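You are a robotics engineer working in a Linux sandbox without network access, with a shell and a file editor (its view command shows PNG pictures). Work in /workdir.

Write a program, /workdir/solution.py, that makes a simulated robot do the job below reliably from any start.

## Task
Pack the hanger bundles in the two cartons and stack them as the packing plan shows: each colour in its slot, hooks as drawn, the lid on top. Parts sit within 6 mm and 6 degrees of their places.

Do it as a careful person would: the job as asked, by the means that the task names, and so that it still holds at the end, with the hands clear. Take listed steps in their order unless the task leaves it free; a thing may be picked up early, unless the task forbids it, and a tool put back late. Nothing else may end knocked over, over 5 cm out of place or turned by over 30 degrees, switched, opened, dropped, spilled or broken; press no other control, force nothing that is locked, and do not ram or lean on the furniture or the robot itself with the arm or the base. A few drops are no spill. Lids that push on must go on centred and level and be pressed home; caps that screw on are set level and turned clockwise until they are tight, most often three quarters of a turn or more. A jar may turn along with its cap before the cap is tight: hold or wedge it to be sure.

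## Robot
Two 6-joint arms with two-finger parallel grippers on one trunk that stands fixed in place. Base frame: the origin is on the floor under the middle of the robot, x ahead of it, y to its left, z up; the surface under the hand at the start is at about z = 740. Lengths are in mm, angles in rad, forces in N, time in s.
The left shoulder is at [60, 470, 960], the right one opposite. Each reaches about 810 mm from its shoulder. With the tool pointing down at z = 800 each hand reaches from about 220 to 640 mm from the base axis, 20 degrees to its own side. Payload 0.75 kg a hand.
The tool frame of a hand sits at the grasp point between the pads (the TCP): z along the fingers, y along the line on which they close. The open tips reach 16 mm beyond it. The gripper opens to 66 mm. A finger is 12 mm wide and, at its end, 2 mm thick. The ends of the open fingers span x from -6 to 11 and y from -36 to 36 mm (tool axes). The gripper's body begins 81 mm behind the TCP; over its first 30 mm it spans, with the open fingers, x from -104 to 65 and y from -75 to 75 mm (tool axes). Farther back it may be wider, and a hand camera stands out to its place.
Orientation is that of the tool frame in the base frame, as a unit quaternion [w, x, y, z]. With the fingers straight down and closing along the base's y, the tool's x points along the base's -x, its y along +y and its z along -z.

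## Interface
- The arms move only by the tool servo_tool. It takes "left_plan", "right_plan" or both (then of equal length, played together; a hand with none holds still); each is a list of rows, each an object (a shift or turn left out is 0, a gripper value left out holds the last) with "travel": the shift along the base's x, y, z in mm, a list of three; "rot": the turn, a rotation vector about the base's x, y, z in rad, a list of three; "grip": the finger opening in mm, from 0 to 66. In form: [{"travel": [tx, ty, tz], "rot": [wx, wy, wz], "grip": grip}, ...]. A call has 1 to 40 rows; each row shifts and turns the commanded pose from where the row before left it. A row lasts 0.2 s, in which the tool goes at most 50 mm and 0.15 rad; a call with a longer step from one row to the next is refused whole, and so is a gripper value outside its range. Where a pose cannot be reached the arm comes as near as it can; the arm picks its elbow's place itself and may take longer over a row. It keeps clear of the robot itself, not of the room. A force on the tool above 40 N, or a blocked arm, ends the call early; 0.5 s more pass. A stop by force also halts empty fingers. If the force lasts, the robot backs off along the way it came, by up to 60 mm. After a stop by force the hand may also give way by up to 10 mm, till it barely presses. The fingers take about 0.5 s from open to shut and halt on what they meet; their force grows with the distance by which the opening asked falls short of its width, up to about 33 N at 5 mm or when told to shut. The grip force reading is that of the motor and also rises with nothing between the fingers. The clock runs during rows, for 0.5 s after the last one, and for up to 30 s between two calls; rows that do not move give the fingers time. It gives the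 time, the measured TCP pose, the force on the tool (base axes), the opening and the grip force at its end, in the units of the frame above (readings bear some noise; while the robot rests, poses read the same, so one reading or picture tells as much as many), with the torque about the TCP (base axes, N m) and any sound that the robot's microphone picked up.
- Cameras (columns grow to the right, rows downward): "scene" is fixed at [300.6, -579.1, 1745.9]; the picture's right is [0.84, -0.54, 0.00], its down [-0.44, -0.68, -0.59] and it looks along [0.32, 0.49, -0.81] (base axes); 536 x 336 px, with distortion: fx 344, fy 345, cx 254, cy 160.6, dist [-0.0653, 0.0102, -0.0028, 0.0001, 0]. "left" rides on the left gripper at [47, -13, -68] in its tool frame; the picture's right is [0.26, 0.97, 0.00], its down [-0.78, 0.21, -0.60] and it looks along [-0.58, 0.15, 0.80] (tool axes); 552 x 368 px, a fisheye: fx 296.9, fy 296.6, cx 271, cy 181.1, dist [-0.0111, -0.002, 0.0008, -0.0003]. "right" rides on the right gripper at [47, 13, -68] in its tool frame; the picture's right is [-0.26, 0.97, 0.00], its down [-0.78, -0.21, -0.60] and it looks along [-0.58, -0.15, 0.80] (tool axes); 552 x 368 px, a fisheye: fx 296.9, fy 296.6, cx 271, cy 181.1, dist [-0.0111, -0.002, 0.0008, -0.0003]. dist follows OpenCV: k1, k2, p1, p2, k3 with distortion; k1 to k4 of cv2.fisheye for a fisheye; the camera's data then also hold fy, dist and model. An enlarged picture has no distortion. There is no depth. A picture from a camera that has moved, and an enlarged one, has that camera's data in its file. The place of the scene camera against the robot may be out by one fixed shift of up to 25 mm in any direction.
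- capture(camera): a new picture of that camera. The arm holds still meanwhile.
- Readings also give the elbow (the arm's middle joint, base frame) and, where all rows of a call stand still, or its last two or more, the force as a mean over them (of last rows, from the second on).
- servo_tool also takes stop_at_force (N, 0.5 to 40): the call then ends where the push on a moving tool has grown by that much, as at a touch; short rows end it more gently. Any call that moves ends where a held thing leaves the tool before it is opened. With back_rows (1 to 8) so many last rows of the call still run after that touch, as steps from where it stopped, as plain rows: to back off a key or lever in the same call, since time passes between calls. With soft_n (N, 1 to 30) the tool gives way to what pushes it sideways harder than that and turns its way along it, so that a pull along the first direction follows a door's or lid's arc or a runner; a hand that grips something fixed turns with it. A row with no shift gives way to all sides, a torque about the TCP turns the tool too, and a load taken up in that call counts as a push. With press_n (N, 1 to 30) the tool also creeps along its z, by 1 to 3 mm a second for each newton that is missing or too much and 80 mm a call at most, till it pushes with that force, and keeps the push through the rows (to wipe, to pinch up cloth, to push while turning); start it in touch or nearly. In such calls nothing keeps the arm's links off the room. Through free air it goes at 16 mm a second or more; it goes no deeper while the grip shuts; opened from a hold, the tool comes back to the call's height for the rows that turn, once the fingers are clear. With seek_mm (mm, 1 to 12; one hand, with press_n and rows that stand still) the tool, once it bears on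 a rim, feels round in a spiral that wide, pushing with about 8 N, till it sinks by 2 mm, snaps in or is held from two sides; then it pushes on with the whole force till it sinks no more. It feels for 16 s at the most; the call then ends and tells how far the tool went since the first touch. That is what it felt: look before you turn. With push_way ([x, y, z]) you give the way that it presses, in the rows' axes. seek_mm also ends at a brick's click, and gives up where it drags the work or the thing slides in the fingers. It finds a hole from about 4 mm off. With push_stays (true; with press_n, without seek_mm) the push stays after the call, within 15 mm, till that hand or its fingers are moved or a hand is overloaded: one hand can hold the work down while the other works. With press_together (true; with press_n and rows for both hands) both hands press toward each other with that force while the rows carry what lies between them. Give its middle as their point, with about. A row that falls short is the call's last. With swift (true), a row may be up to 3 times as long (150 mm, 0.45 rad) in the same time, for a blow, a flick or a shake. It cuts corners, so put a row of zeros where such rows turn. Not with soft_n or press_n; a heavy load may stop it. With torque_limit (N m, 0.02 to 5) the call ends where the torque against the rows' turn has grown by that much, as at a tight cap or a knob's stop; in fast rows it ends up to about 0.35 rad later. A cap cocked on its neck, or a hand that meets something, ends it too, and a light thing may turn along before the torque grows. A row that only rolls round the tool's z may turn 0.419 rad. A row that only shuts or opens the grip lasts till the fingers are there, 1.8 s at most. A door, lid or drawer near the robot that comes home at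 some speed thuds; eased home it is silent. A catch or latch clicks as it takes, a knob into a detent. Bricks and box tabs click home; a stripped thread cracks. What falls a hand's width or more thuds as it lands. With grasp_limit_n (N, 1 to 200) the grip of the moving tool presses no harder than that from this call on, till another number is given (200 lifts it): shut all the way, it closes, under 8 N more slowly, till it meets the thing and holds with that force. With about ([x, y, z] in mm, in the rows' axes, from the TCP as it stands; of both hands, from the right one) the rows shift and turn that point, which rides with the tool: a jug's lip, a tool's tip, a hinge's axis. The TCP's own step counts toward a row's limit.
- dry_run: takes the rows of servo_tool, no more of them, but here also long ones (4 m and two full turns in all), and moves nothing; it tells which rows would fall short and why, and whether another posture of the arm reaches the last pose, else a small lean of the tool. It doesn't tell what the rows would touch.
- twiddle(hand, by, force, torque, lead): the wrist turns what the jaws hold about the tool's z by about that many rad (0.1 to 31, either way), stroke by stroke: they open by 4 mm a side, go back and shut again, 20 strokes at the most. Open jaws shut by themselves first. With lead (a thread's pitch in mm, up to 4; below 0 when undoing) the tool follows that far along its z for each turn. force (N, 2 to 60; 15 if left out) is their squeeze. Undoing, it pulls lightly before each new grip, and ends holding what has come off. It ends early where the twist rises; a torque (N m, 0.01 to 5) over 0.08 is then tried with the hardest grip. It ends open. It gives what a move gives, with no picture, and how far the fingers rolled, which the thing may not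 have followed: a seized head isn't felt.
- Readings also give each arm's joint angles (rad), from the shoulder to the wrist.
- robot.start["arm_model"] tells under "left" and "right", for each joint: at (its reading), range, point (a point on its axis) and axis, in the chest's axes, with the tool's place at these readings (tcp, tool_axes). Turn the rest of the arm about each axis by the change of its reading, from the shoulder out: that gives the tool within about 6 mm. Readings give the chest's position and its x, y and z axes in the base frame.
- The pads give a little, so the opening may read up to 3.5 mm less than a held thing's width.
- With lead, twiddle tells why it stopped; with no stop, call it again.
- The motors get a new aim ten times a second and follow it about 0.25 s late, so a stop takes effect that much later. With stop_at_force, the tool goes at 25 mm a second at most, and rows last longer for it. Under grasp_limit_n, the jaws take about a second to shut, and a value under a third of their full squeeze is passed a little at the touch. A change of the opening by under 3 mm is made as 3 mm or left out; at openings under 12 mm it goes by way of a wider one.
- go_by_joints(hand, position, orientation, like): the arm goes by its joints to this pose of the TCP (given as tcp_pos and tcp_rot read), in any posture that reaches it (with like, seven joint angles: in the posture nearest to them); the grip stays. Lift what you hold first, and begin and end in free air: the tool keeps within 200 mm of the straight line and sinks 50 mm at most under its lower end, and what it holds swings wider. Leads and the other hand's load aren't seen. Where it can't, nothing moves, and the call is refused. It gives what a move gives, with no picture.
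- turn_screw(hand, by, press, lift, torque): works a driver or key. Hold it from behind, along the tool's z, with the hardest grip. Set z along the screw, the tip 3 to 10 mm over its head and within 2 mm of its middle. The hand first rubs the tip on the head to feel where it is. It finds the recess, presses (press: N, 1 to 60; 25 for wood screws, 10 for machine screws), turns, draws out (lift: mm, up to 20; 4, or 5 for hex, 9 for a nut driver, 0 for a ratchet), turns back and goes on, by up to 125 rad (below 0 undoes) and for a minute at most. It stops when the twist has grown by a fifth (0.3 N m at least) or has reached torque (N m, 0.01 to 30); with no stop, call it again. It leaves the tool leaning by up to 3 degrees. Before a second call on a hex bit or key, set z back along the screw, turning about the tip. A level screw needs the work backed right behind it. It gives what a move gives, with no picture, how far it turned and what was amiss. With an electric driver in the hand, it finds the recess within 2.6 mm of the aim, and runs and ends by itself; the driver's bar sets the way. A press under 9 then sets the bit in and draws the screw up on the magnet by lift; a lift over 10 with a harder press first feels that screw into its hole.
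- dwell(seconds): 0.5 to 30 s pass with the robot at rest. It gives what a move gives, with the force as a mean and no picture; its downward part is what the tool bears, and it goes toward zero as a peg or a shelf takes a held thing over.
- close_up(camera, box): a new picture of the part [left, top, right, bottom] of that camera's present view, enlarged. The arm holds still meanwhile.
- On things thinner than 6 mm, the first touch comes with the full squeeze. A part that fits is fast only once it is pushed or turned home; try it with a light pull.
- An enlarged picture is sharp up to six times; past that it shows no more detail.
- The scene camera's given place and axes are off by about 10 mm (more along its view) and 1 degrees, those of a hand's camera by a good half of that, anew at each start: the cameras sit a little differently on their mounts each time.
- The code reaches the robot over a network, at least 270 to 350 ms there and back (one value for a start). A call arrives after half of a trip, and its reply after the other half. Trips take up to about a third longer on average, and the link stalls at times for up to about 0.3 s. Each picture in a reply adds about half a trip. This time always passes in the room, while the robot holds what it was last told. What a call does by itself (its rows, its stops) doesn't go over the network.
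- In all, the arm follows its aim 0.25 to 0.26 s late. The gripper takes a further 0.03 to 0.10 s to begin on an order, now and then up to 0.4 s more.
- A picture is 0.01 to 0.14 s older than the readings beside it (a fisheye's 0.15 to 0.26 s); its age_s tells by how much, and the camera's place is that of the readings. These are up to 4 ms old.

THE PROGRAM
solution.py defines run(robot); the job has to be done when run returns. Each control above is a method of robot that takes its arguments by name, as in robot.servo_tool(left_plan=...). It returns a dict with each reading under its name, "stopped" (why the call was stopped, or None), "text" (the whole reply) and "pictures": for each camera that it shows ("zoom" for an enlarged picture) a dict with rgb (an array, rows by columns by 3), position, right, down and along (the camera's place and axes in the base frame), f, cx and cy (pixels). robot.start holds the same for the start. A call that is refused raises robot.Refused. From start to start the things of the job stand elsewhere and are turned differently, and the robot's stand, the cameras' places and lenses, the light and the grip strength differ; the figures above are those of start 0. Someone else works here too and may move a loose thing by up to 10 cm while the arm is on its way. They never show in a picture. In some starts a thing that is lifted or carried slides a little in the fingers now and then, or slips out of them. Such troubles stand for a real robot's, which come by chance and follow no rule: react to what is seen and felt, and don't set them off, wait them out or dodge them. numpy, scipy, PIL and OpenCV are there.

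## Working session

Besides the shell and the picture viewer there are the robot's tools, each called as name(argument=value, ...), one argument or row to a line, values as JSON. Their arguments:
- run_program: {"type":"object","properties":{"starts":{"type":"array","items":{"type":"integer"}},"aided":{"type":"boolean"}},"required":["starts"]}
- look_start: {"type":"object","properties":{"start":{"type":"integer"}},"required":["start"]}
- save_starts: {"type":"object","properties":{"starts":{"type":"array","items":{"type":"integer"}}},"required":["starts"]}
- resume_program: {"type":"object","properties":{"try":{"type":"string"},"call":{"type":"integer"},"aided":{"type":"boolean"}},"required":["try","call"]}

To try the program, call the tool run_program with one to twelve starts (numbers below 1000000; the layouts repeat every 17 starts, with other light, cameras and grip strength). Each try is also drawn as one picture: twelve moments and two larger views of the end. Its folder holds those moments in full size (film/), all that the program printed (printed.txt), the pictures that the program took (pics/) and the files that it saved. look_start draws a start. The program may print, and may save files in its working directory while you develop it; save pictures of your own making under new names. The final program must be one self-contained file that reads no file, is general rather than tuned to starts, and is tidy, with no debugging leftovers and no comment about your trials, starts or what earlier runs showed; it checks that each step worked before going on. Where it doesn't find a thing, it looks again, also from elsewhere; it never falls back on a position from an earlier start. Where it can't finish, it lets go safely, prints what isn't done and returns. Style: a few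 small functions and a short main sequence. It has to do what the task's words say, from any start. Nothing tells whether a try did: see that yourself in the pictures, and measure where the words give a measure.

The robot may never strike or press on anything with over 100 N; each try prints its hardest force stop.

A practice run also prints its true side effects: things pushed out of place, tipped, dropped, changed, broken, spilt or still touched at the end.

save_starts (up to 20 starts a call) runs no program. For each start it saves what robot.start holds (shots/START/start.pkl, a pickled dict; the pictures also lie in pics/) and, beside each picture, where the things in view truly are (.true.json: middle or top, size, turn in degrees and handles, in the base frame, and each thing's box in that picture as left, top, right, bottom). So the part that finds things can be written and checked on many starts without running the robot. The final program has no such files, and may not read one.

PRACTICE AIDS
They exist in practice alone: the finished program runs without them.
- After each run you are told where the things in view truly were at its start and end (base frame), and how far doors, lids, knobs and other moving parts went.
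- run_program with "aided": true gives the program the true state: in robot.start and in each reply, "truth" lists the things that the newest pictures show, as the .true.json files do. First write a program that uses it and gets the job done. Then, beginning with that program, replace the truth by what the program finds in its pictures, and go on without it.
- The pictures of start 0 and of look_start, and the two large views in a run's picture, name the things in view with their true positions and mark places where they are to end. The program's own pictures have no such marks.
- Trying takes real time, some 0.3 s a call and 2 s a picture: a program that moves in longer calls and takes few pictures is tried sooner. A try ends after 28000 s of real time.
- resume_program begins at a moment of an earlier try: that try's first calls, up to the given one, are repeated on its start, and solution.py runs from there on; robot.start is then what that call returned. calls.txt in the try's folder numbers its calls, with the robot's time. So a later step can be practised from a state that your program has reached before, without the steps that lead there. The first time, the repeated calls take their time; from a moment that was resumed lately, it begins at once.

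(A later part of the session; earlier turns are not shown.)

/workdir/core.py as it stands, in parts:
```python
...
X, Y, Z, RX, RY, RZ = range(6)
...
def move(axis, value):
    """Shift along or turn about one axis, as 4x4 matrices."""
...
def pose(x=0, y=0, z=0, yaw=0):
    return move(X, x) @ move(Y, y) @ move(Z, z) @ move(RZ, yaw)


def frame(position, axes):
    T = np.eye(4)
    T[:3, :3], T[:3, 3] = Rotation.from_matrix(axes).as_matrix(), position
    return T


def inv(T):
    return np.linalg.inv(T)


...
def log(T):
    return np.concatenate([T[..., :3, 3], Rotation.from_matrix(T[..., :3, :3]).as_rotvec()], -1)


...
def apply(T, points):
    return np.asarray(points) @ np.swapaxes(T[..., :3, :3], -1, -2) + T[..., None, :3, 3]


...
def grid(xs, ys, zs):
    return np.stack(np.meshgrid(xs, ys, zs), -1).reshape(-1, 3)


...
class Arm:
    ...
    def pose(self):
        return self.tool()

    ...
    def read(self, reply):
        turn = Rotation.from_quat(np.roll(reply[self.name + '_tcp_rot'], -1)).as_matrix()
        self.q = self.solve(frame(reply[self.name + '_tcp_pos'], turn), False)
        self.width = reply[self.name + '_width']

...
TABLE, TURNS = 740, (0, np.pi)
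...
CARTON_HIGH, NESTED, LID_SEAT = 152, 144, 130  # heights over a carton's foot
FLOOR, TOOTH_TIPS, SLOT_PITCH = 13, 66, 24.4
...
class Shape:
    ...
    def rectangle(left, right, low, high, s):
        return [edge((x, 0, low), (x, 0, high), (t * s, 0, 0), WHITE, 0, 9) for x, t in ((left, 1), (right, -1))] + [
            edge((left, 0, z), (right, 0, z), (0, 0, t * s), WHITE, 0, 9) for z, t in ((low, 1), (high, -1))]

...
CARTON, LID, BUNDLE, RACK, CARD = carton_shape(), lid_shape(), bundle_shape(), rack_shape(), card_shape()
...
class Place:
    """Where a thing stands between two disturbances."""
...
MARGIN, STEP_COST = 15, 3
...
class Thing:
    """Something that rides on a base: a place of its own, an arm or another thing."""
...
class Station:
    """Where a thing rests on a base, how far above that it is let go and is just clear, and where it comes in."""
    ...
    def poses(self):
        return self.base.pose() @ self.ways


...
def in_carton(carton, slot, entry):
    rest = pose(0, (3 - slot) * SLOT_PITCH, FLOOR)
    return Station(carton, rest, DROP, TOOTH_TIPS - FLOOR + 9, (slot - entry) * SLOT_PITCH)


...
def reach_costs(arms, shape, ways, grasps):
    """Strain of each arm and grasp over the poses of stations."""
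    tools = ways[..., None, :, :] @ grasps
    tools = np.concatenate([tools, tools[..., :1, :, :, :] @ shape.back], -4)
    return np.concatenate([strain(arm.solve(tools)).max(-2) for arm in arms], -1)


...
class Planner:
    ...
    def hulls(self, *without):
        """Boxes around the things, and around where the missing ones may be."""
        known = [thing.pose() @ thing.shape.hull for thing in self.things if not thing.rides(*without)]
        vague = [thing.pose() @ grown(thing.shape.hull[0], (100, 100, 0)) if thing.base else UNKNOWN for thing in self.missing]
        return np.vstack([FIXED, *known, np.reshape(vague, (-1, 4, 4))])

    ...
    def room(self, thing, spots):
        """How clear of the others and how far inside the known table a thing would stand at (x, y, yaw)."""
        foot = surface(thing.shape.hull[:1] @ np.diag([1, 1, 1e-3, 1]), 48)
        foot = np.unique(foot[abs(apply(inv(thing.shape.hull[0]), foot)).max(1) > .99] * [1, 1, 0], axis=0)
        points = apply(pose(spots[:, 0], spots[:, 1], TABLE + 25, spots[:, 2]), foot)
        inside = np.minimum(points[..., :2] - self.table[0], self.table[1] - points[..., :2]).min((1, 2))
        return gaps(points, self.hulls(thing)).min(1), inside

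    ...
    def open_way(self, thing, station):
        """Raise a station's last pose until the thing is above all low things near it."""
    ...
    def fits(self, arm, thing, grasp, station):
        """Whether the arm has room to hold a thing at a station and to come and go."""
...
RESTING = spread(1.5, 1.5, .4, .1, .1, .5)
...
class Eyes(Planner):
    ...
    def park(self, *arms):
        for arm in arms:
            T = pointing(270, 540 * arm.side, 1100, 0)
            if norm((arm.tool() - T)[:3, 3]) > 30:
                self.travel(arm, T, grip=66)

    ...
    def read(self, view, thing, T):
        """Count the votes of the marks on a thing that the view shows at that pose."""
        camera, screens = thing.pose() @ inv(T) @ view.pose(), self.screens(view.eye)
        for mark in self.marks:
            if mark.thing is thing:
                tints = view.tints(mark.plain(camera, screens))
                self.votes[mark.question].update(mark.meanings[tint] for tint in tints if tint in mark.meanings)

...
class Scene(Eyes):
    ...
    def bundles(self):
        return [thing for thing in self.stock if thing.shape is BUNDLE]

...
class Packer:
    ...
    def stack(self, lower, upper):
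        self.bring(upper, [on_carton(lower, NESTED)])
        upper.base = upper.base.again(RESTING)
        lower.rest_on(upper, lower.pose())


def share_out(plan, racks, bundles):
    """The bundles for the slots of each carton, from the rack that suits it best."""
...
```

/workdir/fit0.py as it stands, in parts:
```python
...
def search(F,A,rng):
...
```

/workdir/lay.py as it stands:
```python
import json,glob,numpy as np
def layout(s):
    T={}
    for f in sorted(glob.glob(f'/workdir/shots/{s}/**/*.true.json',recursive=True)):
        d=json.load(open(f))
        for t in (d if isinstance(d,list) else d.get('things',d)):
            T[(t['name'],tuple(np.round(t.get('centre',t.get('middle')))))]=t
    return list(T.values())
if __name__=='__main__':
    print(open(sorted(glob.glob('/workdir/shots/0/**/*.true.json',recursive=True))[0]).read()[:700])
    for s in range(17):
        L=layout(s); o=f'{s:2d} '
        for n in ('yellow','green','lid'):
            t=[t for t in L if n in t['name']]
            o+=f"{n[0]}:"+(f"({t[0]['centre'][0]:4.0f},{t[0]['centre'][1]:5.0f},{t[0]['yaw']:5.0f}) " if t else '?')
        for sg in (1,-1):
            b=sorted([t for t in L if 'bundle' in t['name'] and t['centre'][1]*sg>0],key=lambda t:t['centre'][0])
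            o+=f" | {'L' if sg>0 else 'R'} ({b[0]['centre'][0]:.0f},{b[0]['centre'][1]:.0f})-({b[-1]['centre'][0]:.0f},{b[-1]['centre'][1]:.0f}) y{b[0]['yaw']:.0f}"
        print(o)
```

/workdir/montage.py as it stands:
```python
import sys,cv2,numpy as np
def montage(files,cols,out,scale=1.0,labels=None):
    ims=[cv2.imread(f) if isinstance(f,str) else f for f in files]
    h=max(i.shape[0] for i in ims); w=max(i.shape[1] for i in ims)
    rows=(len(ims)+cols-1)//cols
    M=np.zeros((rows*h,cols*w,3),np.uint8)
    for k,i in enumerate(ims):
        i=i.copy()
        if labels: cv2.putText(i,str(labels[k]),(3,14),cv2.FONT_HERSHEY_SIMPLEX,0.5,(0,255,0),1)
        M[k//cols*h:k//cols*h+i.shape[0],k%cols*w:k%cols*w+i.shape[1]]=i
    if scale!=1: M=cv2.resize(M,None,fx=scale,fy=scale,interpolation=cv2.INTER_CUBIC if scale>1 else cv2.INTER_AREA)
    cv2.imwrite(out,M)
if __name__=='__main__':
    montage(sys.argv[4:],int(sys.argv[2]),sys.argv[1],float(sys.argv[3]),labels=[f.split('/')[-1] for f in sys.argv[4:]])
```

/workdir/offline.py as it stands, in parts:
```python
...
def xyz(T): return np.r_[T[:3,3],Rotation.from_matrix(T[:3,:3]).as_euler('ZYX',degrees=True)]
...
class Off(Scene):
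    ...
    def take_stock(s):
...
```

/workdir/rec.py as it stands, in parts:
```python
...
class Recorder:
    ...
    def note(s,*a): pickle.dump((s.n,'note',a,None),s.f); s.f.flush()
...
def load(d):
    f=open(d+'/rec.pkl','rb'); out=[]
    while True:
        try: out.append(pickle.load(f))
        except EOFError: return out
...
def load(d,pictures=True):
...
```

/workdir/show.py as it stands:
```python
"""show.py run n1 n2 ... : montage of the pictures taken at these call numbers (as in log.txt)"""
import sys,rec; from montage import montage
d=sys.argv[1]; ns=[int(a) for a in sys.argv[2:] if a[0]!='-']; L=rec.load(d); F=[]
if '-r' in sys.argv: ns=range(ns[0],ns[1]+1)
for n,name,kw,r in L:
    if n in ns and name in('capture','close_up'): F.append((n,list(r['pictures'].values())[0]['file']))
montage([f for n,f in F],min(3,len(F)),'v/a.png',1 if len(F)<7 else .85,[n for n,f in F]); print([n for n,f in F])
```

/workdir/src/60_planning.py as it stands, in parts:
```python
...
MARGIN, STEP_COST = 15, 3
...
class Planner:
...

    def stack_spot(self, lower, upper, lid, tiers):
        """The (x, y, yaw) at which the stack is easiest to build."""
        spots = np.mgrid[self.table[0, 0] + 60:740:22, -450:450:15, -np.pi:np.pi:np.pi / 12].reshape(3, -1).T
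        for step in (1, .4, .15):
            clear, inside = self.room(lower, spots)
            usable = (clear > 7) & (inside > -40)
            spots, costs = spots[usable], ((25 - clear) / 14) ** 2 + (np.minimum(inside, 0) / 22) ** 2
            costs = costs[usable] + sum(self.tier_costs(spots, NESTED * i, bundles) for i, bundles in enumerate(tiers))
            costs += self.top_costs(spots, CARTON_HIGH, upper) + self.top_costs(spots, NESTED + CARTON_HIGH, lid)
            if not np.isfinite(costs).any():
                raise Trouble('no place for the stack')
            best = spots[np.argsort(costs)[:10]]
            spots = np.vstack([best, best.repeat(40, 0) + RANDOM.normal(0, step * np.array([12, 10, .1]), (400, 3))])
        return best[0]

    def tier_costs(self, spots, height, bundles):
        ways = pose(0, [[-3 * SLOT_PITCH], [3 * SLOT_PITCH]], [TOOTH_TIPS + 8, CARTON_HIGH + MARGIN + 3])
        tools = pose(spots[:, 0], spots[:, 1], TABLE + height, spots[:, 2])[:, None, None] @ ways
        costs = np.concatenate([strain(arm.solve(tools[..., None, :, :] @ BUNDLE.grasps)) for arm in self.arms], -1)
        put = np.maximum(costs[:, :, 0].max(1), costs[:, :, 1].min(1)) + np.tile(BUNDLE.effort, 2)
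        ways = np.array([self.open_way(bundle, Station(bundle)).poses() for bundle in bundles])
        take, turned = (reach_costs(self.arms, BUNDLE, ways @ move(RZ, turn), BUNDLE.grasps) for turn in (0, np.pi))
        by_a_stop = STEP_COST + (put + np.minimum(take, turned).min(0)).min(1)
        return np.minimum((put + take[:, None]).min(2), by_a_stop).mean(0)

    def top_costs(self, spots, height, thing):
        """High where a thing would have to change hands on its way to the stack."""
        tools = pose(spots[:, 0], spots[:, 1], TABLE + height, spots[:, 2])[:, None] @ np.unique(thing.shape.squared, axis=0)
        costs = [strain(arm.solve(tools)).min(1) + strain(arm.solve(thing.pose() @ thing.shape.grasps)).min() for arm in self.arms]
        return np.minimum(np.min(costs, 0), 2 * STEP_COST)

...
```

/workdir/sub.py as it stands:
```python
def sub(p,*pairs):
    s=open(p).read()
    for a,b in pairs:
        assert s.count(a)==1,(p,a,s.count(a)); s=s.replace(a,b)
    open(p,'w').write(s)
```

```bash
cd /workdir && export OMP_NUM_THREADS=1 && cat > t52.py <<'EOF'
from dbg import *
import glob,re
np.set_printoptions(precision=1,suppress=True,linewidth=200)
def tcp(r,a): return frame(r[a+'_tcp_pos'],Rotation.from_quat(np.roll(r[a+'_tcp_rot'],-1)).as_matrix())
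out=[]
for d in sorted(glob.glob('runs/019_*')):
    L=rec.load(d); calls={n:(name,kw,r) for n,name,kw,r in L if name!='note'}
    status={int(l.split()[0]):l for l in open(d+'/log.txt') if 'down19' in l or 'STANDS19' in l}
    for n,name,kw,r in L:
        if name=='note' and kw[0]=='grip' and n+2 in calls and calls[n+1][0]=='servo_tool':
            a,off=kw[2],kw[4]; T0=tcp(calls[n-1][2],a)@off
            if calls[n-1][0]!='servo_tool': continue
            seq=[]
            for k in (1,2):
                if calls[n+k][0]!='servo_tool': break
                seq.append(apply(inv(T0)@tcp(calls[n+k][2],a)@off,BUNDLE.feet[:2])-BUNDLE.feet[:2])
            l=status.get(n+len(seq)) or status.get(n+1)
            if l and len(seq) and T0[2,3]>800 and -16<seq[0][0,2]<-3 and 'tilt' in l:
                bad='STANDS' in l or int(re.search(r'tilt (\d+)',l)[1])>=3
                out.append((bad,seq[0],seq[-1]))
                if bad: print(d[9:],n,seq[0][:,1],seq[0][:,2],seq[-1][:,1],seq[-1][:,2],kw[6])
G=np.array([o[1] for o in out if not o[0]]); print(len(G),G.mean(0),G.std(0),abs(G[...,1]).max())
EOF
python3 t52.py
```

```text
start12 289 [0.5 0.1] [-8.4 -8.4] [ 0.1 -0.6] [-11.9 -13.6] err [3.5 1.7 0.2] yaw -0.5 tilt 2/0.3 low 814/815
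start12 669 [8.9 9.5] [-6.9 -7.4] [-4.1 -4.7] [0.4 0.4] err [4.1 1.1 -2.2] yaw 3.8 tilt 2/0.1 low 794/802
start12 700 [8.8 7.9] [ -9.4 -10.1] [-5.  -4.5] [-0.1  0. ] err [5.6 -4.0 -2.5] yaw 0.8 tilt 5/0.4 low 793/802
start12 732 [-0.9 -1.8] [-12.7 -12.9] [-0.5 -1.5] [-24.6 -24.6] err [1.3 0.9 -1.5] yaw 0.9 tilt 3/0.1 low 949/958
start37 122 [-8.4 -9.2] [-6.1 -5.4] [5.4 8.3] [78.6 78.7] err [-0.6 -2.8 -3.5] yaw 0.1 tilt 3/0.2 low 795/801
start37 372 [-1.7 -0.9] [ -8.9 -10.3] [-3.6 -2.3] [-19.3 -20.3] err [0.8 -0.3 0.2] yaw -0.2 tilt 1/0.2 low 959/959
start37 414 [ 1.3 -0.5] [-11.2 -11.6] [-1.6 -2.3] [-11.9 -14. ] err [0.6 1.1 0.8] yaw -0.4 tilt 1/0.1 low 958/958
start37 503 [-0.7 -1. ] [-3.7 -5.1] [2.5 2.1] [96.6 96.6] err [1.2 0.5 1.6] yaw -0.0 tilt 0/0.2 low 958/957
start38 92 [2.7 1.4] [ -8.9 -11.1] [1.  1.7] [-18.5 -20.2] err [0.5 0.4 1.1] yaw 0.1 tilt 0/0.2 low 815/815
start39 443 [1.  1.2] [-11.7 -12. ] [5.  8.1] [-16.2 -14.1] err [0.1 -1.8 -0.5] yaw 0.0 tilt 0/0.4 low 958/959
start40 110 [1.5 1.5] [-12.  -12.8] [-0.4 -0.5] [-27.1 -27. ] err [0.2 0.9 0.2] yaw 0.4 tilt 0/0.1 low 819/819
start40 162 [-1.  -1.1] [ -7.7 -10.1] [-1.5 -0.8] [ -9.  -13.1] err [2.4 0.5 -0.7] yaw 0.6 tilt 1/0.3 low 813/814
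start40 187 [-1.2 -0.4] [ -9.6 -11.2] [-2.4 -0.9] [-11.  -14.9] err [1.9 0.6 0.1] yaw 0.7 tilt 1/0.2 low 815/815
start40 202 [ 0.  -0.3] [-6.  -6.3] [-45.8 -45.8] [94.4 94.4] err [1.9 1.7 -0.1] yaw 0.5 tilt 1/0.1 low 814/815
start40 472 [1.5 2.8] [-6.2 -4.8] [2.8 5.4] [-16.3 -14.6] err [-1.2 0.4 1.3] yaw 0.4 tilt 1/0.2 low 955/957
start43 189 [1.7 1.1] [-7.7 -8.6] [2.9 1.9] [-16.4 -17.5] err [-0.4 -0.6 -0.7] yaw -1.2 tilt 1/0.1 low 813/814
start43 207 [2.6 1.9] [ -9.4 -10.5] [3.3 1.8] [-19.8 -20.5] err [1.6 0.5 1.7] yaw -0.7 tilt 1/0.3 low 816/816
73 [[ -0.   -0.  -11.2]
 [ -0.   -0.1 -11.1]] [[1.2 1.1 2.2]
 [1.2 1.2 2.1]] 2.9162444009378024
```

```bash
cd /workdir && export OMP_NUM_THREADS=1 && python3 show.py runs/019_start38 92 95 && cp v/a.png v/b.png && python3 show.py runs/019_start40 110 113 && python3 -c "
import cv2,numpy as np
cv2.imwrite('v/a.png',np.vstack([cv2.imread('v/b.png'),cv2.imread('v/a.png')]))"
```

```text
[92, 95]
[110, 113]
```

View /workdir/v/a.png

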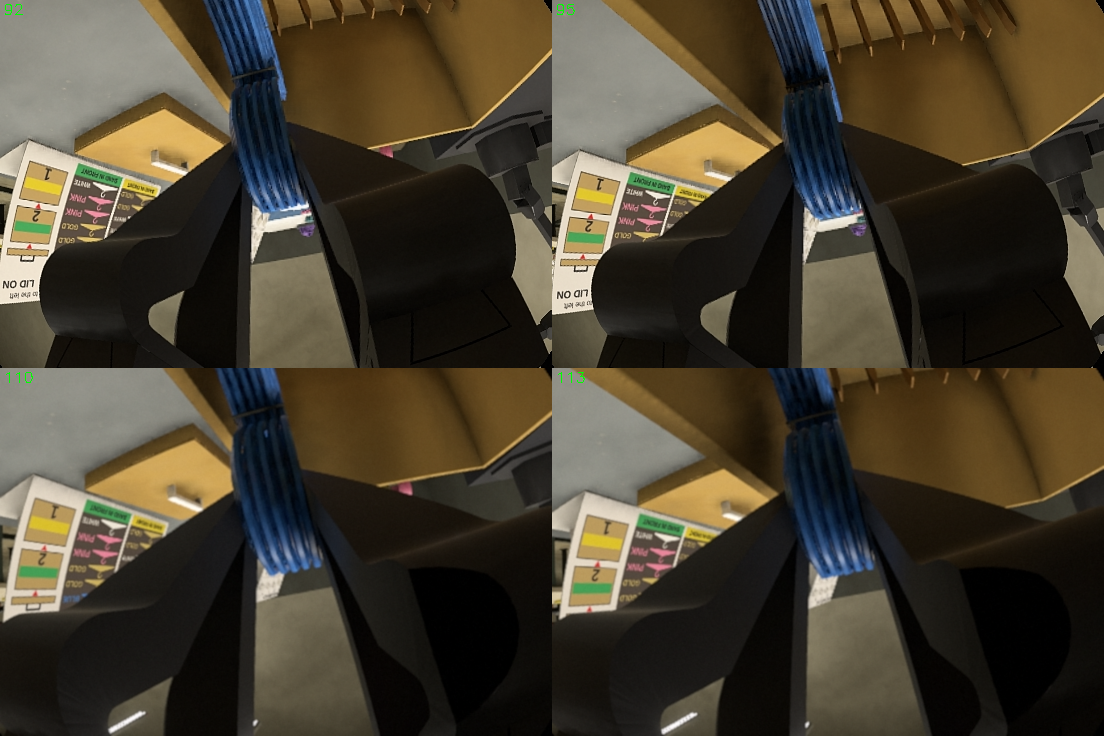

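```bash
cd /workdir && export OMP_NUM_THREADS=1 && awk '/SURVEY/{f=1} f' runs/019_start41/log.txt | grep -E -- "->" | sed 's/  */ /g' | cut -c1-150; cat > t53.py <<'EOF'
import sys; sys.argv=sys.argv[:1]
from offline import *
import rec
L=rec.load('runs/019_start41'); note=[kw for n,name,kw,r in L if name=='note' and kw[0]=='view'][-1]
class R: start=pickle.load(open('shots/7/start.pkl','rb'))
s=Off(R); s.L=layout(7); s.take_stock(); s.park(*s.arms)
known=note[8]; s.stock=[]
for name,T in known:
    shape=CARTON if 'carton' in name else LID if 'lid' in name else CARD if 'plan' in name else RACK if 'rack' in name else BUNDLE
    s.stock.append(Thing(name,shape,Place(T,RESTING))); print(name,xyz(T)[:4]) if shape is not BUNDLE else 0
up=[t for t in s.stock if t.name=='upper carton'][0]
b=[t for t in s.stock if t.shape is BUNDLE and t.pose()[1,3]>0 and 'white' in t.name]
for t in b:
    for slot in (0,6):
        goals=[s.open_way(t,in_carton(up,slot,e)) for e in range(7)]
        c=reach_costs(s.arms,BUNDLE,np.array([g.poses() for g in goals]),BUNDLE.grasps)
        print(slot,c[:,16:].min(0),[s.fits(s.arms[1],t,BUNDLE.grasps[g],goals[c[:,16+g].argmin()]) for g in range(16)])
    stops=[s.open_way(t,x) for x in [Station(t)]+s.stops(t)]
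    c=reach_costs(s.arms,BUNDLE,np.array([g.poses() for g in stops]),BUNDLE.grasps)
    for x,k in zip(stops,c): print(xyz(x.poses()[0])[:4],''.join('.x'[int(np.isfinite(v))] for v in k))
    break
EOF
python3 t53.py
```

```text
 54 140 lower carton: right tilt 32 roll 0 at [-136. 11.] from [ 665. -103.] -> stop [ 600. -186. 740. -71.] aside 0
 78 176 lower carton: right tilt 18 roll 0 at [136. 8.] from [ 601. -188.] -> GOAL [ 634. -228. 740. -170.] aside 0
105 210 gold bundle: right tilt 35 roll 0 at [ 5. -0.] from [ 324. -272.] -> GOAL [ 621. -155. 791. -170.] aside 0
126 244 gold bundle: right tilt 35 roll 0 at [ 5. -0.] from [ 352. -275.] -> GOAL [ 626. -181. 791. -170.] aside 0
150 279 white bundle: right tilt 35 roll 0 at [ 5. -0.] from [ 294. -269.] -> GOAL [ 630. -205. 791. -170.] aside 0
171 311 white bundle: right tilt 28 roll 0 at [ 4. -0.] from [ 410. -280.] -> GOAL [ 634. -229. 791. -170.] aside 0
194 343 pink bundle: right tilt 28 roll 0 at [ 4. -0.] from [ 439. -283.] -> GOAL [ 638. -253. 791. -170.] aside 0
220 380 blue bundle: right tilt 28 roll 0 at [ 4. -0.] from [ 265. -266.] -> GOAL [ 642. -277. 791. -170.] aside 0
241 411 blue bundle: right tilt 28 roll 0 at [ 4. -0.] from [ 381. -277.] -> GOAL [ 646. -301. 791. -170.] aside 0
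263 442 upper carton: right tilt 0 roll 0 at [136. 3.] from [ 695. -471.] -> GOAL [ 634. -229. 883. -170.] aside 0
lower carton [ 633.6 -229.9  739.9 -170. ]
upper carton [ 634.6 -228.3  884.2 -170.2]
lid [602.3 219.5 739.9  89.5]
packing plan [748.1 336.5 742.1 -97.8]
rack [ 351.9 -274.5  739.7   84.4]
rack [353.7 163.6 739.7  99.7]
0 [inf inf inf inf inf inf inf inf inf inf inf inf inf inf 0.4 0.2] [True, True, True, np.False_, np.False_, np.False_, np.False_, np.False_, True, True, True, True, True, True, True, True]
6 [inf inf inf inf inf inf inf inf inf inf inf inf inf inf 0.4 0. ] [True, True, np.False_, np.False_, np.False_, np.False_, np.False_, np.False_, True, True, True, True, True, True, True, True]
[410.9 173.4 743.7  99.7] xxxx....xxxxxxxx................
[ 438.5 -282.9  740.7   84.4] ................xxxxxxxxxxxxxxxx
[ 438.5 -282.9  740.7  -95.6] ................xxxxxxxxxxxxxxxx
[ 409.7 -280.1  740.7   84.4] ................xxxxxxxxxxxxxxxx
[ 409.7 -280.1  740.7  -95.6] ................xxxxxxxxxxxxxxxx
[ 380.8 -277.3  740.7   84.4] ................xxxxxxxxxxxxxxxx
[ 380.8 -277.3  740.7  -95.6] ................xxxxxxxxxxxxxxxx
[ 351.9 -274.5  740.7   84.4] ................xxxxxxxxxxxxxxxx
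[ 351.9 -274.5  740.7  -95.6] ................xxxxxxxxxxxxxxxx
[ 323.1 -271.7  740.7   84.4] ................xxxxxxxxxxxxxxxx
[ 323.1 -271.7  740.7  -95.6] ................xxxxxxxxxxxxxxxx
[ 294.2 -268.8  740.7   84.4] ................xxxxxxxxxxxxxxxx
[ 294.2 -268.8  740.7  -95.6] ................xxxxxxxxxxxxxxxx
[ 265.3 -266.   740.7   84.4] ................xxxxxxxxxxxxxxxx
[ 265.3 -266.   740.7  -95.6] ................xxxxxxxxxxxxxxxx
[410.9 173.4 740.7  99.7] xxxx....xxxxxxxx................
[410.9 173.4 740.7 -80.3] xxxxxxxxxxxx....................
```

```bash
cd /workdir && export OMP_NUM_THREADS=1 && python3 offline.py 7 -v -v | cut -c1-150; cat > /tmp/ed.py <<'EOF'
from sub import sub
sub('src/60_planning.py',
("""        spots = np.mgrid[""","""        takes = [self.take_costs(bundles, sum(tiers[:i], [])) for i, bundles in enumerate(tiers)]
        spots = np.mgrid["""),
("NESTED * i, bundles) for i, bundles in enumerate(tiers))","NESTED * i, take) for i, take in enumerate(takes))"),
("""    def tier_costs(self, spots, height, bundles):
""","""    def take_costs(self, bundles, gone):
        \"\"\"Of getting each bundle into each grasp, at once or by way of its own slot or of one that is empty by then.\"\"\"
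        ways = np.array([self.open_way(bundle, Station(bundle)).poses() for bundle in bundles + gone])
        slots = np.stack([reach_costs(self.arms, BUNDLE, ways @ move(RZ, turn), BUNDLE.grasps) for turn in TURNS], 1)
        stops = [np.vstack([own, *slots[len(bundles):]]) for own in slots[:len(bundles)]]
        return np.array([np.minimum(costs[0], STEP_COST + ((costs[0] + costs).min(1)[:, None] + costs).min(0)) for costs in stops])

    def tier_costs(self, spots, height, take):
"""),
("""        ways = np.array([self.open_way(bundle, Station(bundle)).poses() for bundle in bundles])
        take, turned = (reach_costs(self.arms, BUNDLE, ways @ move(RZ, turn), BUNDLE.grasps) for turn in (0, np.pi))
        by_a_stop = STEP_COST + (put + np.minimum(take, turned).min(0)).min(1)
        return np.minimum((put + take[:, None]).min(2), by_a_stop).mean(0)
""","""        return (put + take[:, None]).min(2).mean(0)
"""))
EOF
PYTHONPATH=. python3 /tmp/ed.py && python3 build.py && python3 offline.py 7 -v -v | cut -c1-150
```

```text
   yellow: right tilt 18 roll 0 at [-136.    8.] -> stop [ 570. -121.  740.  -46.] aside 0 up 32,32 (0.4s)
   yellow: right tilt 32 roll 0 at [136.  11.] -> GOAL [ 629. -230.  740. -170.] aside 0 up 32,72 (0.3s)
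   gold R3: right tilt 35 roll 0 at [ 5. -0.] -> GOAL [ 616. -158.  791. -170.] aside 0 up 144,120 (0.2s)
   gold R2: right tilt 35 roll 0 at [ 5. -0.] -> GOAL [ 620. -182.  791. -170.] aside 0 up 144,120 (0.2s)
   white R5: right tilt 35 roll 0 at [ 5. -0.] -> GOAL [ 625. -206.  791. -170.] aside 0 up 144,120 (0.2s)
   white R1: right tilt 28 roll 0 at [ 4. -0.] -> GOAL [ 629. -230.  791. -170.] aside 0 up 144,120 (0.1s)
   pink R6: right tilt 28 roll 0 at [ 4. -0.] -> GOAL [ 633. -254.  791. -170.] aside 0 up 68,120 (0.3s)
   blue R4: right tilt 28 roll 0 at [ 4. -0.] -> GOAL [ 638. -278.  791. -170.] aside 0 up 68,120 (0.2s)
   blue R0: right tilt 28 roll 0 at [ 4. -0.] -> GOAL [ 642. -302.  791. -170.] aside 0 up 68,120 (0.1s)
   green: right tilt 0 roll 0 at [136.   3.] -> GOAL [ 629. -230.  883. -170.] aside 0 up 32,26 (0.7s)
   white L3: right tilt 51 roll 0 at [ 9. -0.] -> GOAL [ 642. -302.  935. -170.] aside 0 up 144,120 (0.2s)
   blue L4: left tilt 0 roll 0 at [3. 0.] -> stop [348. 163. 741. -80.] aside 0 up 144,148 (0.1s)
   blue L4: right tilt 51 roll 0 at [ 9. -0.] -> GOAL [ 638. -278.  935. -170.] aside 0 up 144,120 (0.2s)
   gold L1: left tilt 0 roll 0 at [3. 0.] -> stop [291. 153. 741. -80.] aside 0 up 144,148 (0.1s)
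   gold L1: right tilt 46 roll 0 at [ 8. -0.] -> GOAL [ 633. -254.  935. -170.] aside 0 up 144,120 (0.2s)
   gold L2: right tilt 46 roll 0 at [ 8. -0.] -> GOAL [ 629. -230.  935. -170.] aside 0 up 68,120 (0.3s)
   pink L0: right tilt 46 roll 0 at [ 8. -0.] -> GOAL [ 625. -206.  935. -170.] aside 0 up 68,120 (0.2s)
   pink L6: left tilt 0 roll 0 at [3. 0.] -> stop [319. 158. 741. -80.] aside 0 up 144,68 (0.1s)
   pink L6: right tilt 51 roll 0 at [ 9. -0.] -> GOAL [ 620. -182.  935. -170.] aside 0 up 68,120 (0.2s)
   white L5: left tilt 0 roll 0 at [3. 0.] -> stop [319. 158. 741. -80.] aside 0 up 68,68 (0.1s)
   white L5: right tilt 51 roll 0 at [ 9. -0.] -> GOAL [ 616. -158.  935. -170.] aside 0 up 68,120 (0.2s)
   lid: left tilt 35 roll 0 at [3. 0.] -> stop [410. -46. 740.   5.] aside 0 up 32,72 (0.4s)
   lid: right tilt 47 roll 0 at [2. 0.] -> GOAL [ 629. -230. 1013.   10.] aside 0 up 72,40 (1.0s)
7 ok 14s rows 2067 calls 386 moves 23
7 FAILED no place for the stack
```

look_start(
  start=7,
)

```text
clock: 0.0
left_tcp_pos: [332.5, 121.2, 991.1]
left_tcp_rot: [-0.003, 0.001, 1.0, 0.003]
left_force: [0.2, 0.5, -0.7]
left_torque: [-0.04, 0.03, 0.01]
left_width: 65.9
left_grasp_force: 0.0
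left_joint angles: [0.908, 0.305, 0.0, 1.389, 0.002, 1.457, 0.904]
left_elbow: [150.9, 354.1, 1228.1]
right_tcp_pos: [382.7, -168.9, 990.3]
right_tcp_rot: [-0.005, -0.001, 1.0, -0.005]
right_force: [0.0, -0.2, 0.1]
right_torque: [0.01, 0.0, 0.02]
right_width: 65.9
right_grasp_force: 0.1
right_joint angles: [0.75, 0.304, 0.0, 1.396, 0.002, 1.456, 0.749]
right_elbow: [167.1, -370.0, 1228.1]
chest position: [0.1, -0.0, 960.0]
chest axes: [[1.0, -0.0002, 0.0], [0.0002, 1.0, 0.0], [0.0, 0.0, 1.0]]
pictures: runs/020_start7/pics/000_scene.png, runs/020_start7/pics/000_right.png, runs/020_start7/pics/000_left.png
```

View /workdir/runs/020_start7/pics/000_scene.png

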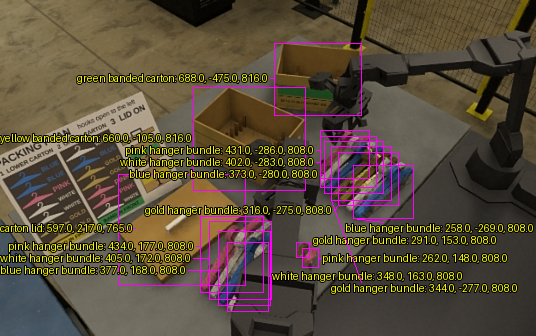

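```bash
cd /workdir && export OMP_NUM_THREADS=1 && cat > t54.py <<'EOF'
import sys; ks=[int(a) for a in sys.argv[1:]]; sys.argv=sys.argv[:1]
from offline import *
import cv2
ims=[]
for k in ks:
    class R: start=pickle.load(open(f'shots/{k}/start.pkl','rb'))
    s=Off(R); s.L=layout(k); plan=s.take_stock(); tiers=share_out(plan,s.racks,s.bundles())
    im=np.full((1100//2,1500//2,3),255,np.uint8); px=lambda p:(int((750-p[1])/2),int((1100-p[0])/2))
    for B in s.hulls()[1:]:
        c=apply(B,grid((-1,1),(-1,1),(-1,1)))[:,:2]; cv2.polylines(im,[cv2.convexHull(np.array([px(p) for p in c]))],True,(0,0,0),1)
    cv2.rectangle(im,px(s.table[0]),px(s.table[1]),(200,200,0))
    spots = np.mgrid[200:800:10, -600:600:10, -np.pi:0:np.pi / 12].reshape(3, -1).T
    clear,inside=s.room(s.cartons[0],spots); spots=spots[(clear>7)&(inside>-40)]
    ways = pose(0, [[-3 * SLOT_PITCH], [3 * SLOT_PITCH]], [TOOTH_TIPS + 8, CARTON_HIGH + MARGIN + 3])
    for a,(arm,col) in enumerate(zip(s.arms,((255,0,0),(0,0,255)))):
        take=np.full((1,32),np.inf); take[0,16*a:16*a+16]=0
        c=s.tier_costs(spots,NESTED,take)
        for p in spots: cv2.circle(im,px(p),1,(200,200,200),-1) if a==0 else 0
        for p in spots[c<np.inf]: cv2.circle(im,px(p),2-a,col,-1)
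        if (c<np.inf).any(): print(arm.name,c.min(),spots[c.argmin()]*[1,1,57.3])
    ims.append(im)
cv2.imwrite('v/a.png',np.hstack(ims))
EOF
python3 t54.py 7
```

```text
right 0.0822182177411006 [ 380. -540. -180.]
```

View /workdir/v/a.png

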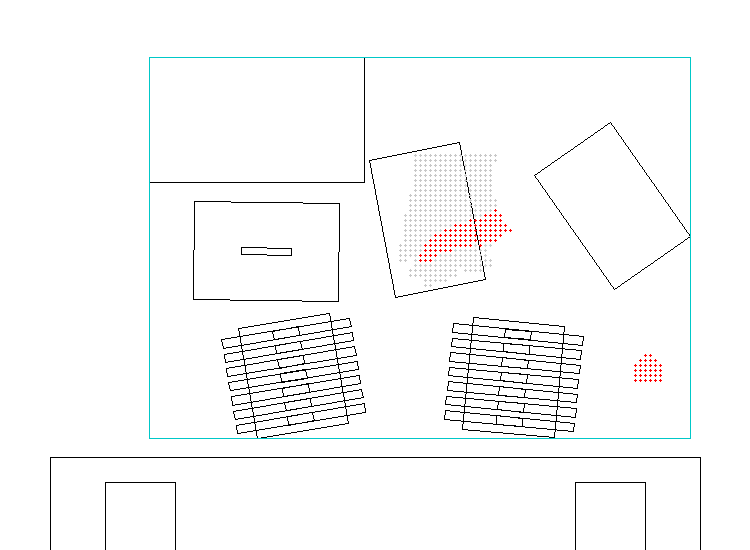

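```bash
cd /workdir && export OMP_NUM_THREADS=1 && cat > /tmp/ed.py <<'EOF'
from sub import sub
import re
new=open('src/60_planning.py').read(); old=open('src_ctx7/60_planning.py').read()
cut=lambda s:s[s.index('    def stack_spot'):s.index('    def top_costs')]
open('src/60_planning.py','w').write(new.replace(cut(new),cut(old)))
sub('src/60_planning.py',
("""        spots = np.mgrid[self.table[0, 0] + 60:740:22, -450:450:15, -np.pi:np.pi:np.pi / 12].reshape(3, -1).T
""","""        (near, right), (_, left) = self.table + [[60], [-60]]
        spots = np.mgrid[near:740:22, right:left:15, -np.pi:np.pi:np.pi / 12].reshape(3, -1).T
"""))
EOF
PYTHONPATH=. python3 /tmp/ed.py && python3 build.py && (python3 offline.py 0 1 2 3 4 5 6 7 8 -v > o1.txt & python3 offline.py 9 10 11 12 13 14 15 16 -v > o2.txt; wait; cat o1.txt o2.txt | grep -E "yellow|ok|FAIL" | cut -c1-120);  python3 offline.py 7 -v -v | cut -c1-150
```

```text
   yellow: left tilt 0 roll 0 at [-136.    3.] -> GOAL [396.  56. 740. -90.] aside 0 up 32,32 (0.6s)
0 ok 18s rows 1524 calls 302 moves 19
   yellow: right tilt 0 roll 0 at [ -3. -90.] -> GOAL [350. -61. 740. -89.] aside 0 up 32,32 (1.0s)
1 ok 20s rows 1639 calls 326 moves 20
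   yellow: left tilt 0 roll 0 at [136.  -3.] -> GOAL [306.  43. 740.  90.] aside 0 up 32,32 (0.6s)
2 ok 16s rows 1645 calls 290 moves 18
   yellow: left tilt 18 roll 0 at [ -8. -90.] -> GOAL [307.   1. 740.  90.] aside 0 up 32,32 (0.7s)
3 ok 19s rows 1606 calls 278 moves 17
   yellow: left tilt 0 roll 0 at [-136.    3.] -> GOAL [405.  51. 740. -90.] aside 0 up 32,32 (0.6s)
4 ok 14s rows 1434 calls 278 moves 17
   yellow: right tilt 0 roll 0 at [ -3. -90.] -> GOAL [328. -88. 740. -88.] aside 0 up 32,32 (1.6s)
5 ok 18s rows 1566 calls 314 moves 19
   yellow: left tilt 0 roll 0 at [-136.    3.] -> GOAL [404. 100. 740. -96.] aside 0 up 32,32 (0.8s)
6 ok 21s rows 1516 calls 290 moves 18
   yellow: right tilt 18 roll 0 at [-136.    8.] -> GOAL [ 362. -539.  740.  180.] aside 0 up 32,32 (2.2s)
7 ok 15s rows 1956 calls 373 moves 22
   yellow: right tilt 18 roll 0 at [  8. -90.] -> GOAL [302.  -4. 740.  90.] aside 0 up 32,32 (1.1s)
8 ok 20s rows 1665 calls 289 moves 18
   yellow: right tilt 18 roll 0 at [136.  -8.] -> GOAL [399. -13. 740. -90.] aside 0 up 32,88 (0.6s)
9 ok 18s rows 1580 calls 315 moves 19
   yellow: left tilt 18 roll 0 at [136.   8.] -> GOAL [332. 117. 740. -97.] aside 0 up 32,32 (0.9s)
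10 ok 20s rows 1393 calls 278 moves 17
   yellow: left tilt 0 roll 0 at [136.  -3.] -> GOAL [347.  46. 740.  90.] aside 0 up 32,32 (0.5s)
11 ok 20s rows 1702 calls 290 moves 18
   yellow: left tilt 0 roll 0 at [ 3. 90.] -> GOAL [325.  64. 740. -91.] aside 0 up 32,32 (0.7s)
12 ok 17s rows 1393 calls 278 moves 17
   yellow: right tilt 18 roll 0 at [136.  -8.] -> GOAL [382.   1. 740. -89.] aside 0 up 32,32 (0.5s)
13 ok 19s rows 1547 calls 301 moves 19
   yellow: left tilt 0 roll 0 at [-136.    3.] -> GOAL [366.  25. 740. -90.] aside 0 up 32,32 (0.6s)
14 ok 16s rows 1405 calls 278 moves 17
   yellow: right tilt 18 roll 0 at [-136.    8.] -> GOAL [315.  -8. 740.  93.] aside 0 up 32,32 (0.9s)
15 ok 21s rows 1634 calls 277 moves 17
   yellow: left tilt 0 roll 0 at [-136.   -3.] -> GOAL [352.  50. 740. -90.] aside 0 up 32,32 (0.7s)
16 ok 15s rows 1390 calls 278 moves 17
   yellow: right tilt 18 roll 0 at [-136.    8.] -> GOAL [ 361. -539.  740.  180.] aside 0 up 32,32 (0.9s)
   blue R0: right tilt 0 roll 0 at [-3.  0.] -> GOAL [ 361. -612.  791.  180.] aside 0 up 144,120 (0.1s)
   blue R4: right tilt 0 roll 0 at [-3.  0.] -> GOAL [ 361. -588.  791.  180.] aside 0 up 144,120 (0.1s)
   pink R6: right tilt 0 roll 0 at [-3.  0.] -> GOAL [ 361. -563.  791.  180.] aside 0 up 144,120 (0.2s)
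   white R1: right tilt 0 roll 0 at [-3.  0.] -> GOAL [ 361. -539.  791.  180.] aside 0 up 144,120 (0.1s)
   white R5: right tilt 0 roll 0 at [-3.  0.] -> GOAL [ 361. -514.  791.  180.] aside 0 up 68,120 (0.2s)
   gold R2: right tilt 0 roll 0 at [-3.  0.] -> GOAL [ 361. -490.  791.  180.] aside 0 up 144,120 (0.1s)
   gold R3: right tilt 0 roll 0 at [-3.  0.] -> GOAL [ 362. -466.  791.  180.] aside 0 up 68,120 (0.2s)
   green: right tilt 0 roll 0 at [136.  -3.] -> GOAL [ 361. -539.  883.  180.] aside 0 up 32,26 (2.1s)
   white L3: right tilt 51 roll 0 at [ 9. -0.] -> GOAL [ 361. -612.  935.  180.] aside 0 up 144,120 (0.2s)
   blue L4: left tilt 0 roll 0 at [3. 0.] -> stop [348. 163. 741. -80.] aside 0 up 144,148 (0.1s)
   blue L4: right tilt 51 roll 0 at [ 9. -0.] -> GOAL [ 361. -588.  935.  180.] aside 0 up 144,120 (0.1s)
   gold L1: left tilt 0 roll 0 at [-3.  0.] -> stop [291. 153. 741. -80.] aside 0 up 144,148 (0.1s)
   gold L1: right tilt 41 roll 0 at [ 7. -0.] -> GOAL [ 361. -563.  935.  180.] aside 0 up 144,120 (0.1s)
   gold L2: right tilt 41 roll 0 at [ 7. -0.] -> GOAL [ 361. -539.  935.  180.] aside 0 up 68,120 (0.5s)
   pink L0: right tilt 35 roll 0 at [ 5. -0.] -> GOAL [ 361. -514.  935.  180.] aside 0 up 68,120 (0.1s)
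   pink L6: left tilt 0 roll 0 at [3. 0.] -> stop [262. 148. 741. -80.] aside 0 up 144,68 (0.1s)
   pink L6: right tilt 35 roll 0 at [ 5. -0.] -> GOAL [ 361. -490.  935.  180.] aside 0 up 68,120 (0.1s)
   white L5: left tilt 0 roll 0 at [3. 0.] -> stop [262. 148. 741. -80.] aside 0 up 68,68 (0.1s)
   white L5: right tilt 35 roll 0 at [ 5. -0.] -> GOAL [ 362. -466.  935.  180.] aside 0 up 68,120 (0.1s)
   lid: left tilt 35 roll 0 at [3. 0.] -> stop [368. -67. 740.  -2.] aside 0 up 32,72 (0.5s)
   lid: right tilt 0 roll 0 at [3. 0.] -> GOAL [ 361. -539. 1013.   -0.] aside 0 up 72,40 (1.4s)
7 ok 14s rows 1964 calls 373 moves 22
```

```bash
cd /workdir && for d in runs/018_start{23,36} runs/019_*; do echo $d; awk '/ -> /{f=($0 !~ /bundle/ && $0 !~ /lower carton/)} f' $d/log.txt | grep -E "down19|STANDS|NOT IN|RECOV" | sed 's/  */ /g' | cut -c1-160; done
```

```text
runs/018_start23
343 562 down19 from [0.6 0.2 2.4] to [-1.0 0.4 4.4 0.2 0.3 0.3] w 4.6 f [-2.0, -1.3, 1.2] err [-0.3 1.9 -0.4] yaw 0.1 tilt 0/0.4 low 743/743
347 565 !!! RECOVER the right arm was stopped: stopped in row 4 (right hand): the force on the tool passed its limit at 40 N (the readings are from after the st
370 604 down19 from [0.8 0.5 1.7] to [1.4 0.6 0.8 -0.0 -0.1 -0.3] w 4.6 f [6.0, 13.0, 5.1] err [0.4 -0.4 0.3] yaw -0.4 tilt 0/0.1 low 884/883
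574 922 down19 from [0.7 0.7 1.4] to [-0.2 0.0 0.9 -0.1 -0.0 -0.1] w 12.9 f [9.2, -8.9, 5.7] err [0.6 0.0 0.1] yaw -0.4 tilt 0/0.1 low 1014/1014
runs/018_start36
286 522 !!! RECOVER the upper carton is not seen where it should be widths [65.5, 30.1]
316 563 down19 from [0.3 0.6 1.4] to [1.2 -1.2 0.6 -0.0 -0.0 0.3] w 4.5 f [3.7, 1.2, 1.4] err [0.8 -1.5 0.4] yaw -0.2 tilt 0/0.1 low 740/740
345 606 down19 from [0.8 0.7 1.4] to [0.6 0.6 1.3 0.1 -0.3 0.0] w 4.5 f [6.8, 10.4, 2.3] err [0.6 0.2 0.9] yaw -0.1 tilt 0/0.3 low 884/883
552 952 down19 from [0.6 0.3 0.8] to [-0.7 -0.4 0.8 -0.5 0.3 0.0] w 12.9 f [4.9, -6.9, 3.0] err [0.2 0.1 0.4] yaw 0.1 tilt 0/0.7 low 1014/1012
runs/019_start12
385 668 down19 from [0.5 0.9 1.4] to [-0.0 0.4 1.1 0.2 0.3 0.1] w 4.5 f [-1.1, 1.9, 5.7] err [1.2 0.2 0.3] yaw -0.0 tilt 0/0.3 low 884/883
766 1237 down19 from [0.4 1.0 5.9] to [0.1 -0.9 1.6 -0.4 0.2 -0.1] w 13.0 f [7.9, -8.5, 5.2] err [-0.6 -0.6 -0.3] yaw 0.1 tilt 0/0.5 low 1014/1013
runs/019_start37
348 612 down19 from [0.7 0.3 2.2] to [0.3 -0.5 -0.1 0.0 0.0 -0.1] w 4.5 f [10.0, 11.6, 8.7] err [-0.5 0.5 1.3] yaw -0.2 tilt 0/0.1 low 884/882
604 1078 down19 from [0.3 0.1 1.2] to [0.2 0.5 1.4 -0.2 0.2 0.2] w 13.1 f [8.6, -12.1, 6.9] err [1.7 0.2 0.0] yaw -0.0 tilt 0/0.3 low 1014/1013
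runs/019_start38
runs/019_start39
268 440 down19 from [0.1 0.1 0.7] to [-0.5 -0.1 0.6 0.1 -0.1 0.2] w 4.6 f [0.7, -1.6, 4.1] err [-0.1 0.2 0.4] yaw -0.1 tilt 0/0.2 low 884/883
547 885 down19 from [0.4 0.7 4.4] to [-0.1 0.4 2.3 -0.1 0.4 0.3] w 13.0 f [1.6, -1.6, 3.3] err [1.1 -0.4 -0.2] yaw -0.2 tilt 0/0.4 low 1014/1014
runs/019_start40
342 590 down19 from [0.2 0.5 1.6] to [0.4 -0.1 1.4 0.3 -0.1 0.1] w 4.7 f [3.9, 3.0, 1.5] err [1.1 1.5 -0.4] yaw -0.3 tilt 0/0.3 low 740/741
372 640 down19 from [0.5 0.4 2.1] to [-0.9 1.1 1.4 0.3 0.2 -0.1] w 4.7 f [1.8, 0.4, 4.9] err [0.2 -1.4 -0.2] yaw 0.5 tilt 0/0.5 low 884/883
600 1030 down19 from [0.7 0.7 2.2] to [0.5 0.0 1.4 0.0 -0.1 -0.1] w 13.4 f [9.4, -7.4, 5.7] err [0.4 -0.1 -0.3] yaw 0.5 tilt 0/0.1 low 1014/1014
runs/019_start41
294 501 down19 from [0.2 0.2 1.4] to [-0.5 0.3 2.0 0.1 0.1 -0.1] w 4.6 f [13.4, 6.7, 2.0] err [-0.6 0.2 0.2] yaw 0.4 tilt 0/0.1 low 884/884
301 514 !!! RECOVER no way to move the white bundle widths [66.0, 25.7]
301 514 !!! RECOVER no way to move the white bundle widths [66.0, 25.7]
301 514 !!! RECOVER no way to move the white bundle widths [66.0, 25.7]
301 514 !!! RECOVER no way to move the white bundle widths [66.0, 25.7]
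301 514 !!! RECOVER no way to move the white bundle widths [66.0, 25.7]
301 514 !!! RECOVER no way to move the white bundle widths [66.0, 25.7]
301 514 !!! RECOVER no way to move the white bundle widths [66.0, 25.7]
301 514 !!! RECOVER no way to move the white bundle widths [66.0, 25.7]
301 514 !!! RECOVER no way to move the white bundle widths [66.0, 25.7]
301 514 !!! RECOVER no way to move the white bundle widths [66.0, 25.7]
runs/019_start42
450 798 down19 from [1.9 0.2 1.9] to [0.6 0.3 1.3 0.0 0.1 -0.2] w 4.7 f [1.0, 0.5, 2.1] err [-0.4 1.8 -0.3] yaw 0.0 tilt 0/0.1 low 740/741
475 838 down19 from [0.8 0.4 1.3] to [-0.5 -0.8 1.6 -0.1 -0.1 0.0] w 4.5 f [7.5, 8.5, 2.0] err [-0.7 -0.4 0.6] yaw 0.3 tilt 0/0.2 low 884/884
692 1189 down19 from [0.3 0.8 1.5] to [0.2 -0.2 2.0 -0.2 0.3 0.3] w 13.1 f [7.9, -14.1, 6.0] err [0.6 -0.3 -0.8] yaw 0.0 tilt 0/0.5 low 1014/1013
runs/019_start43
```

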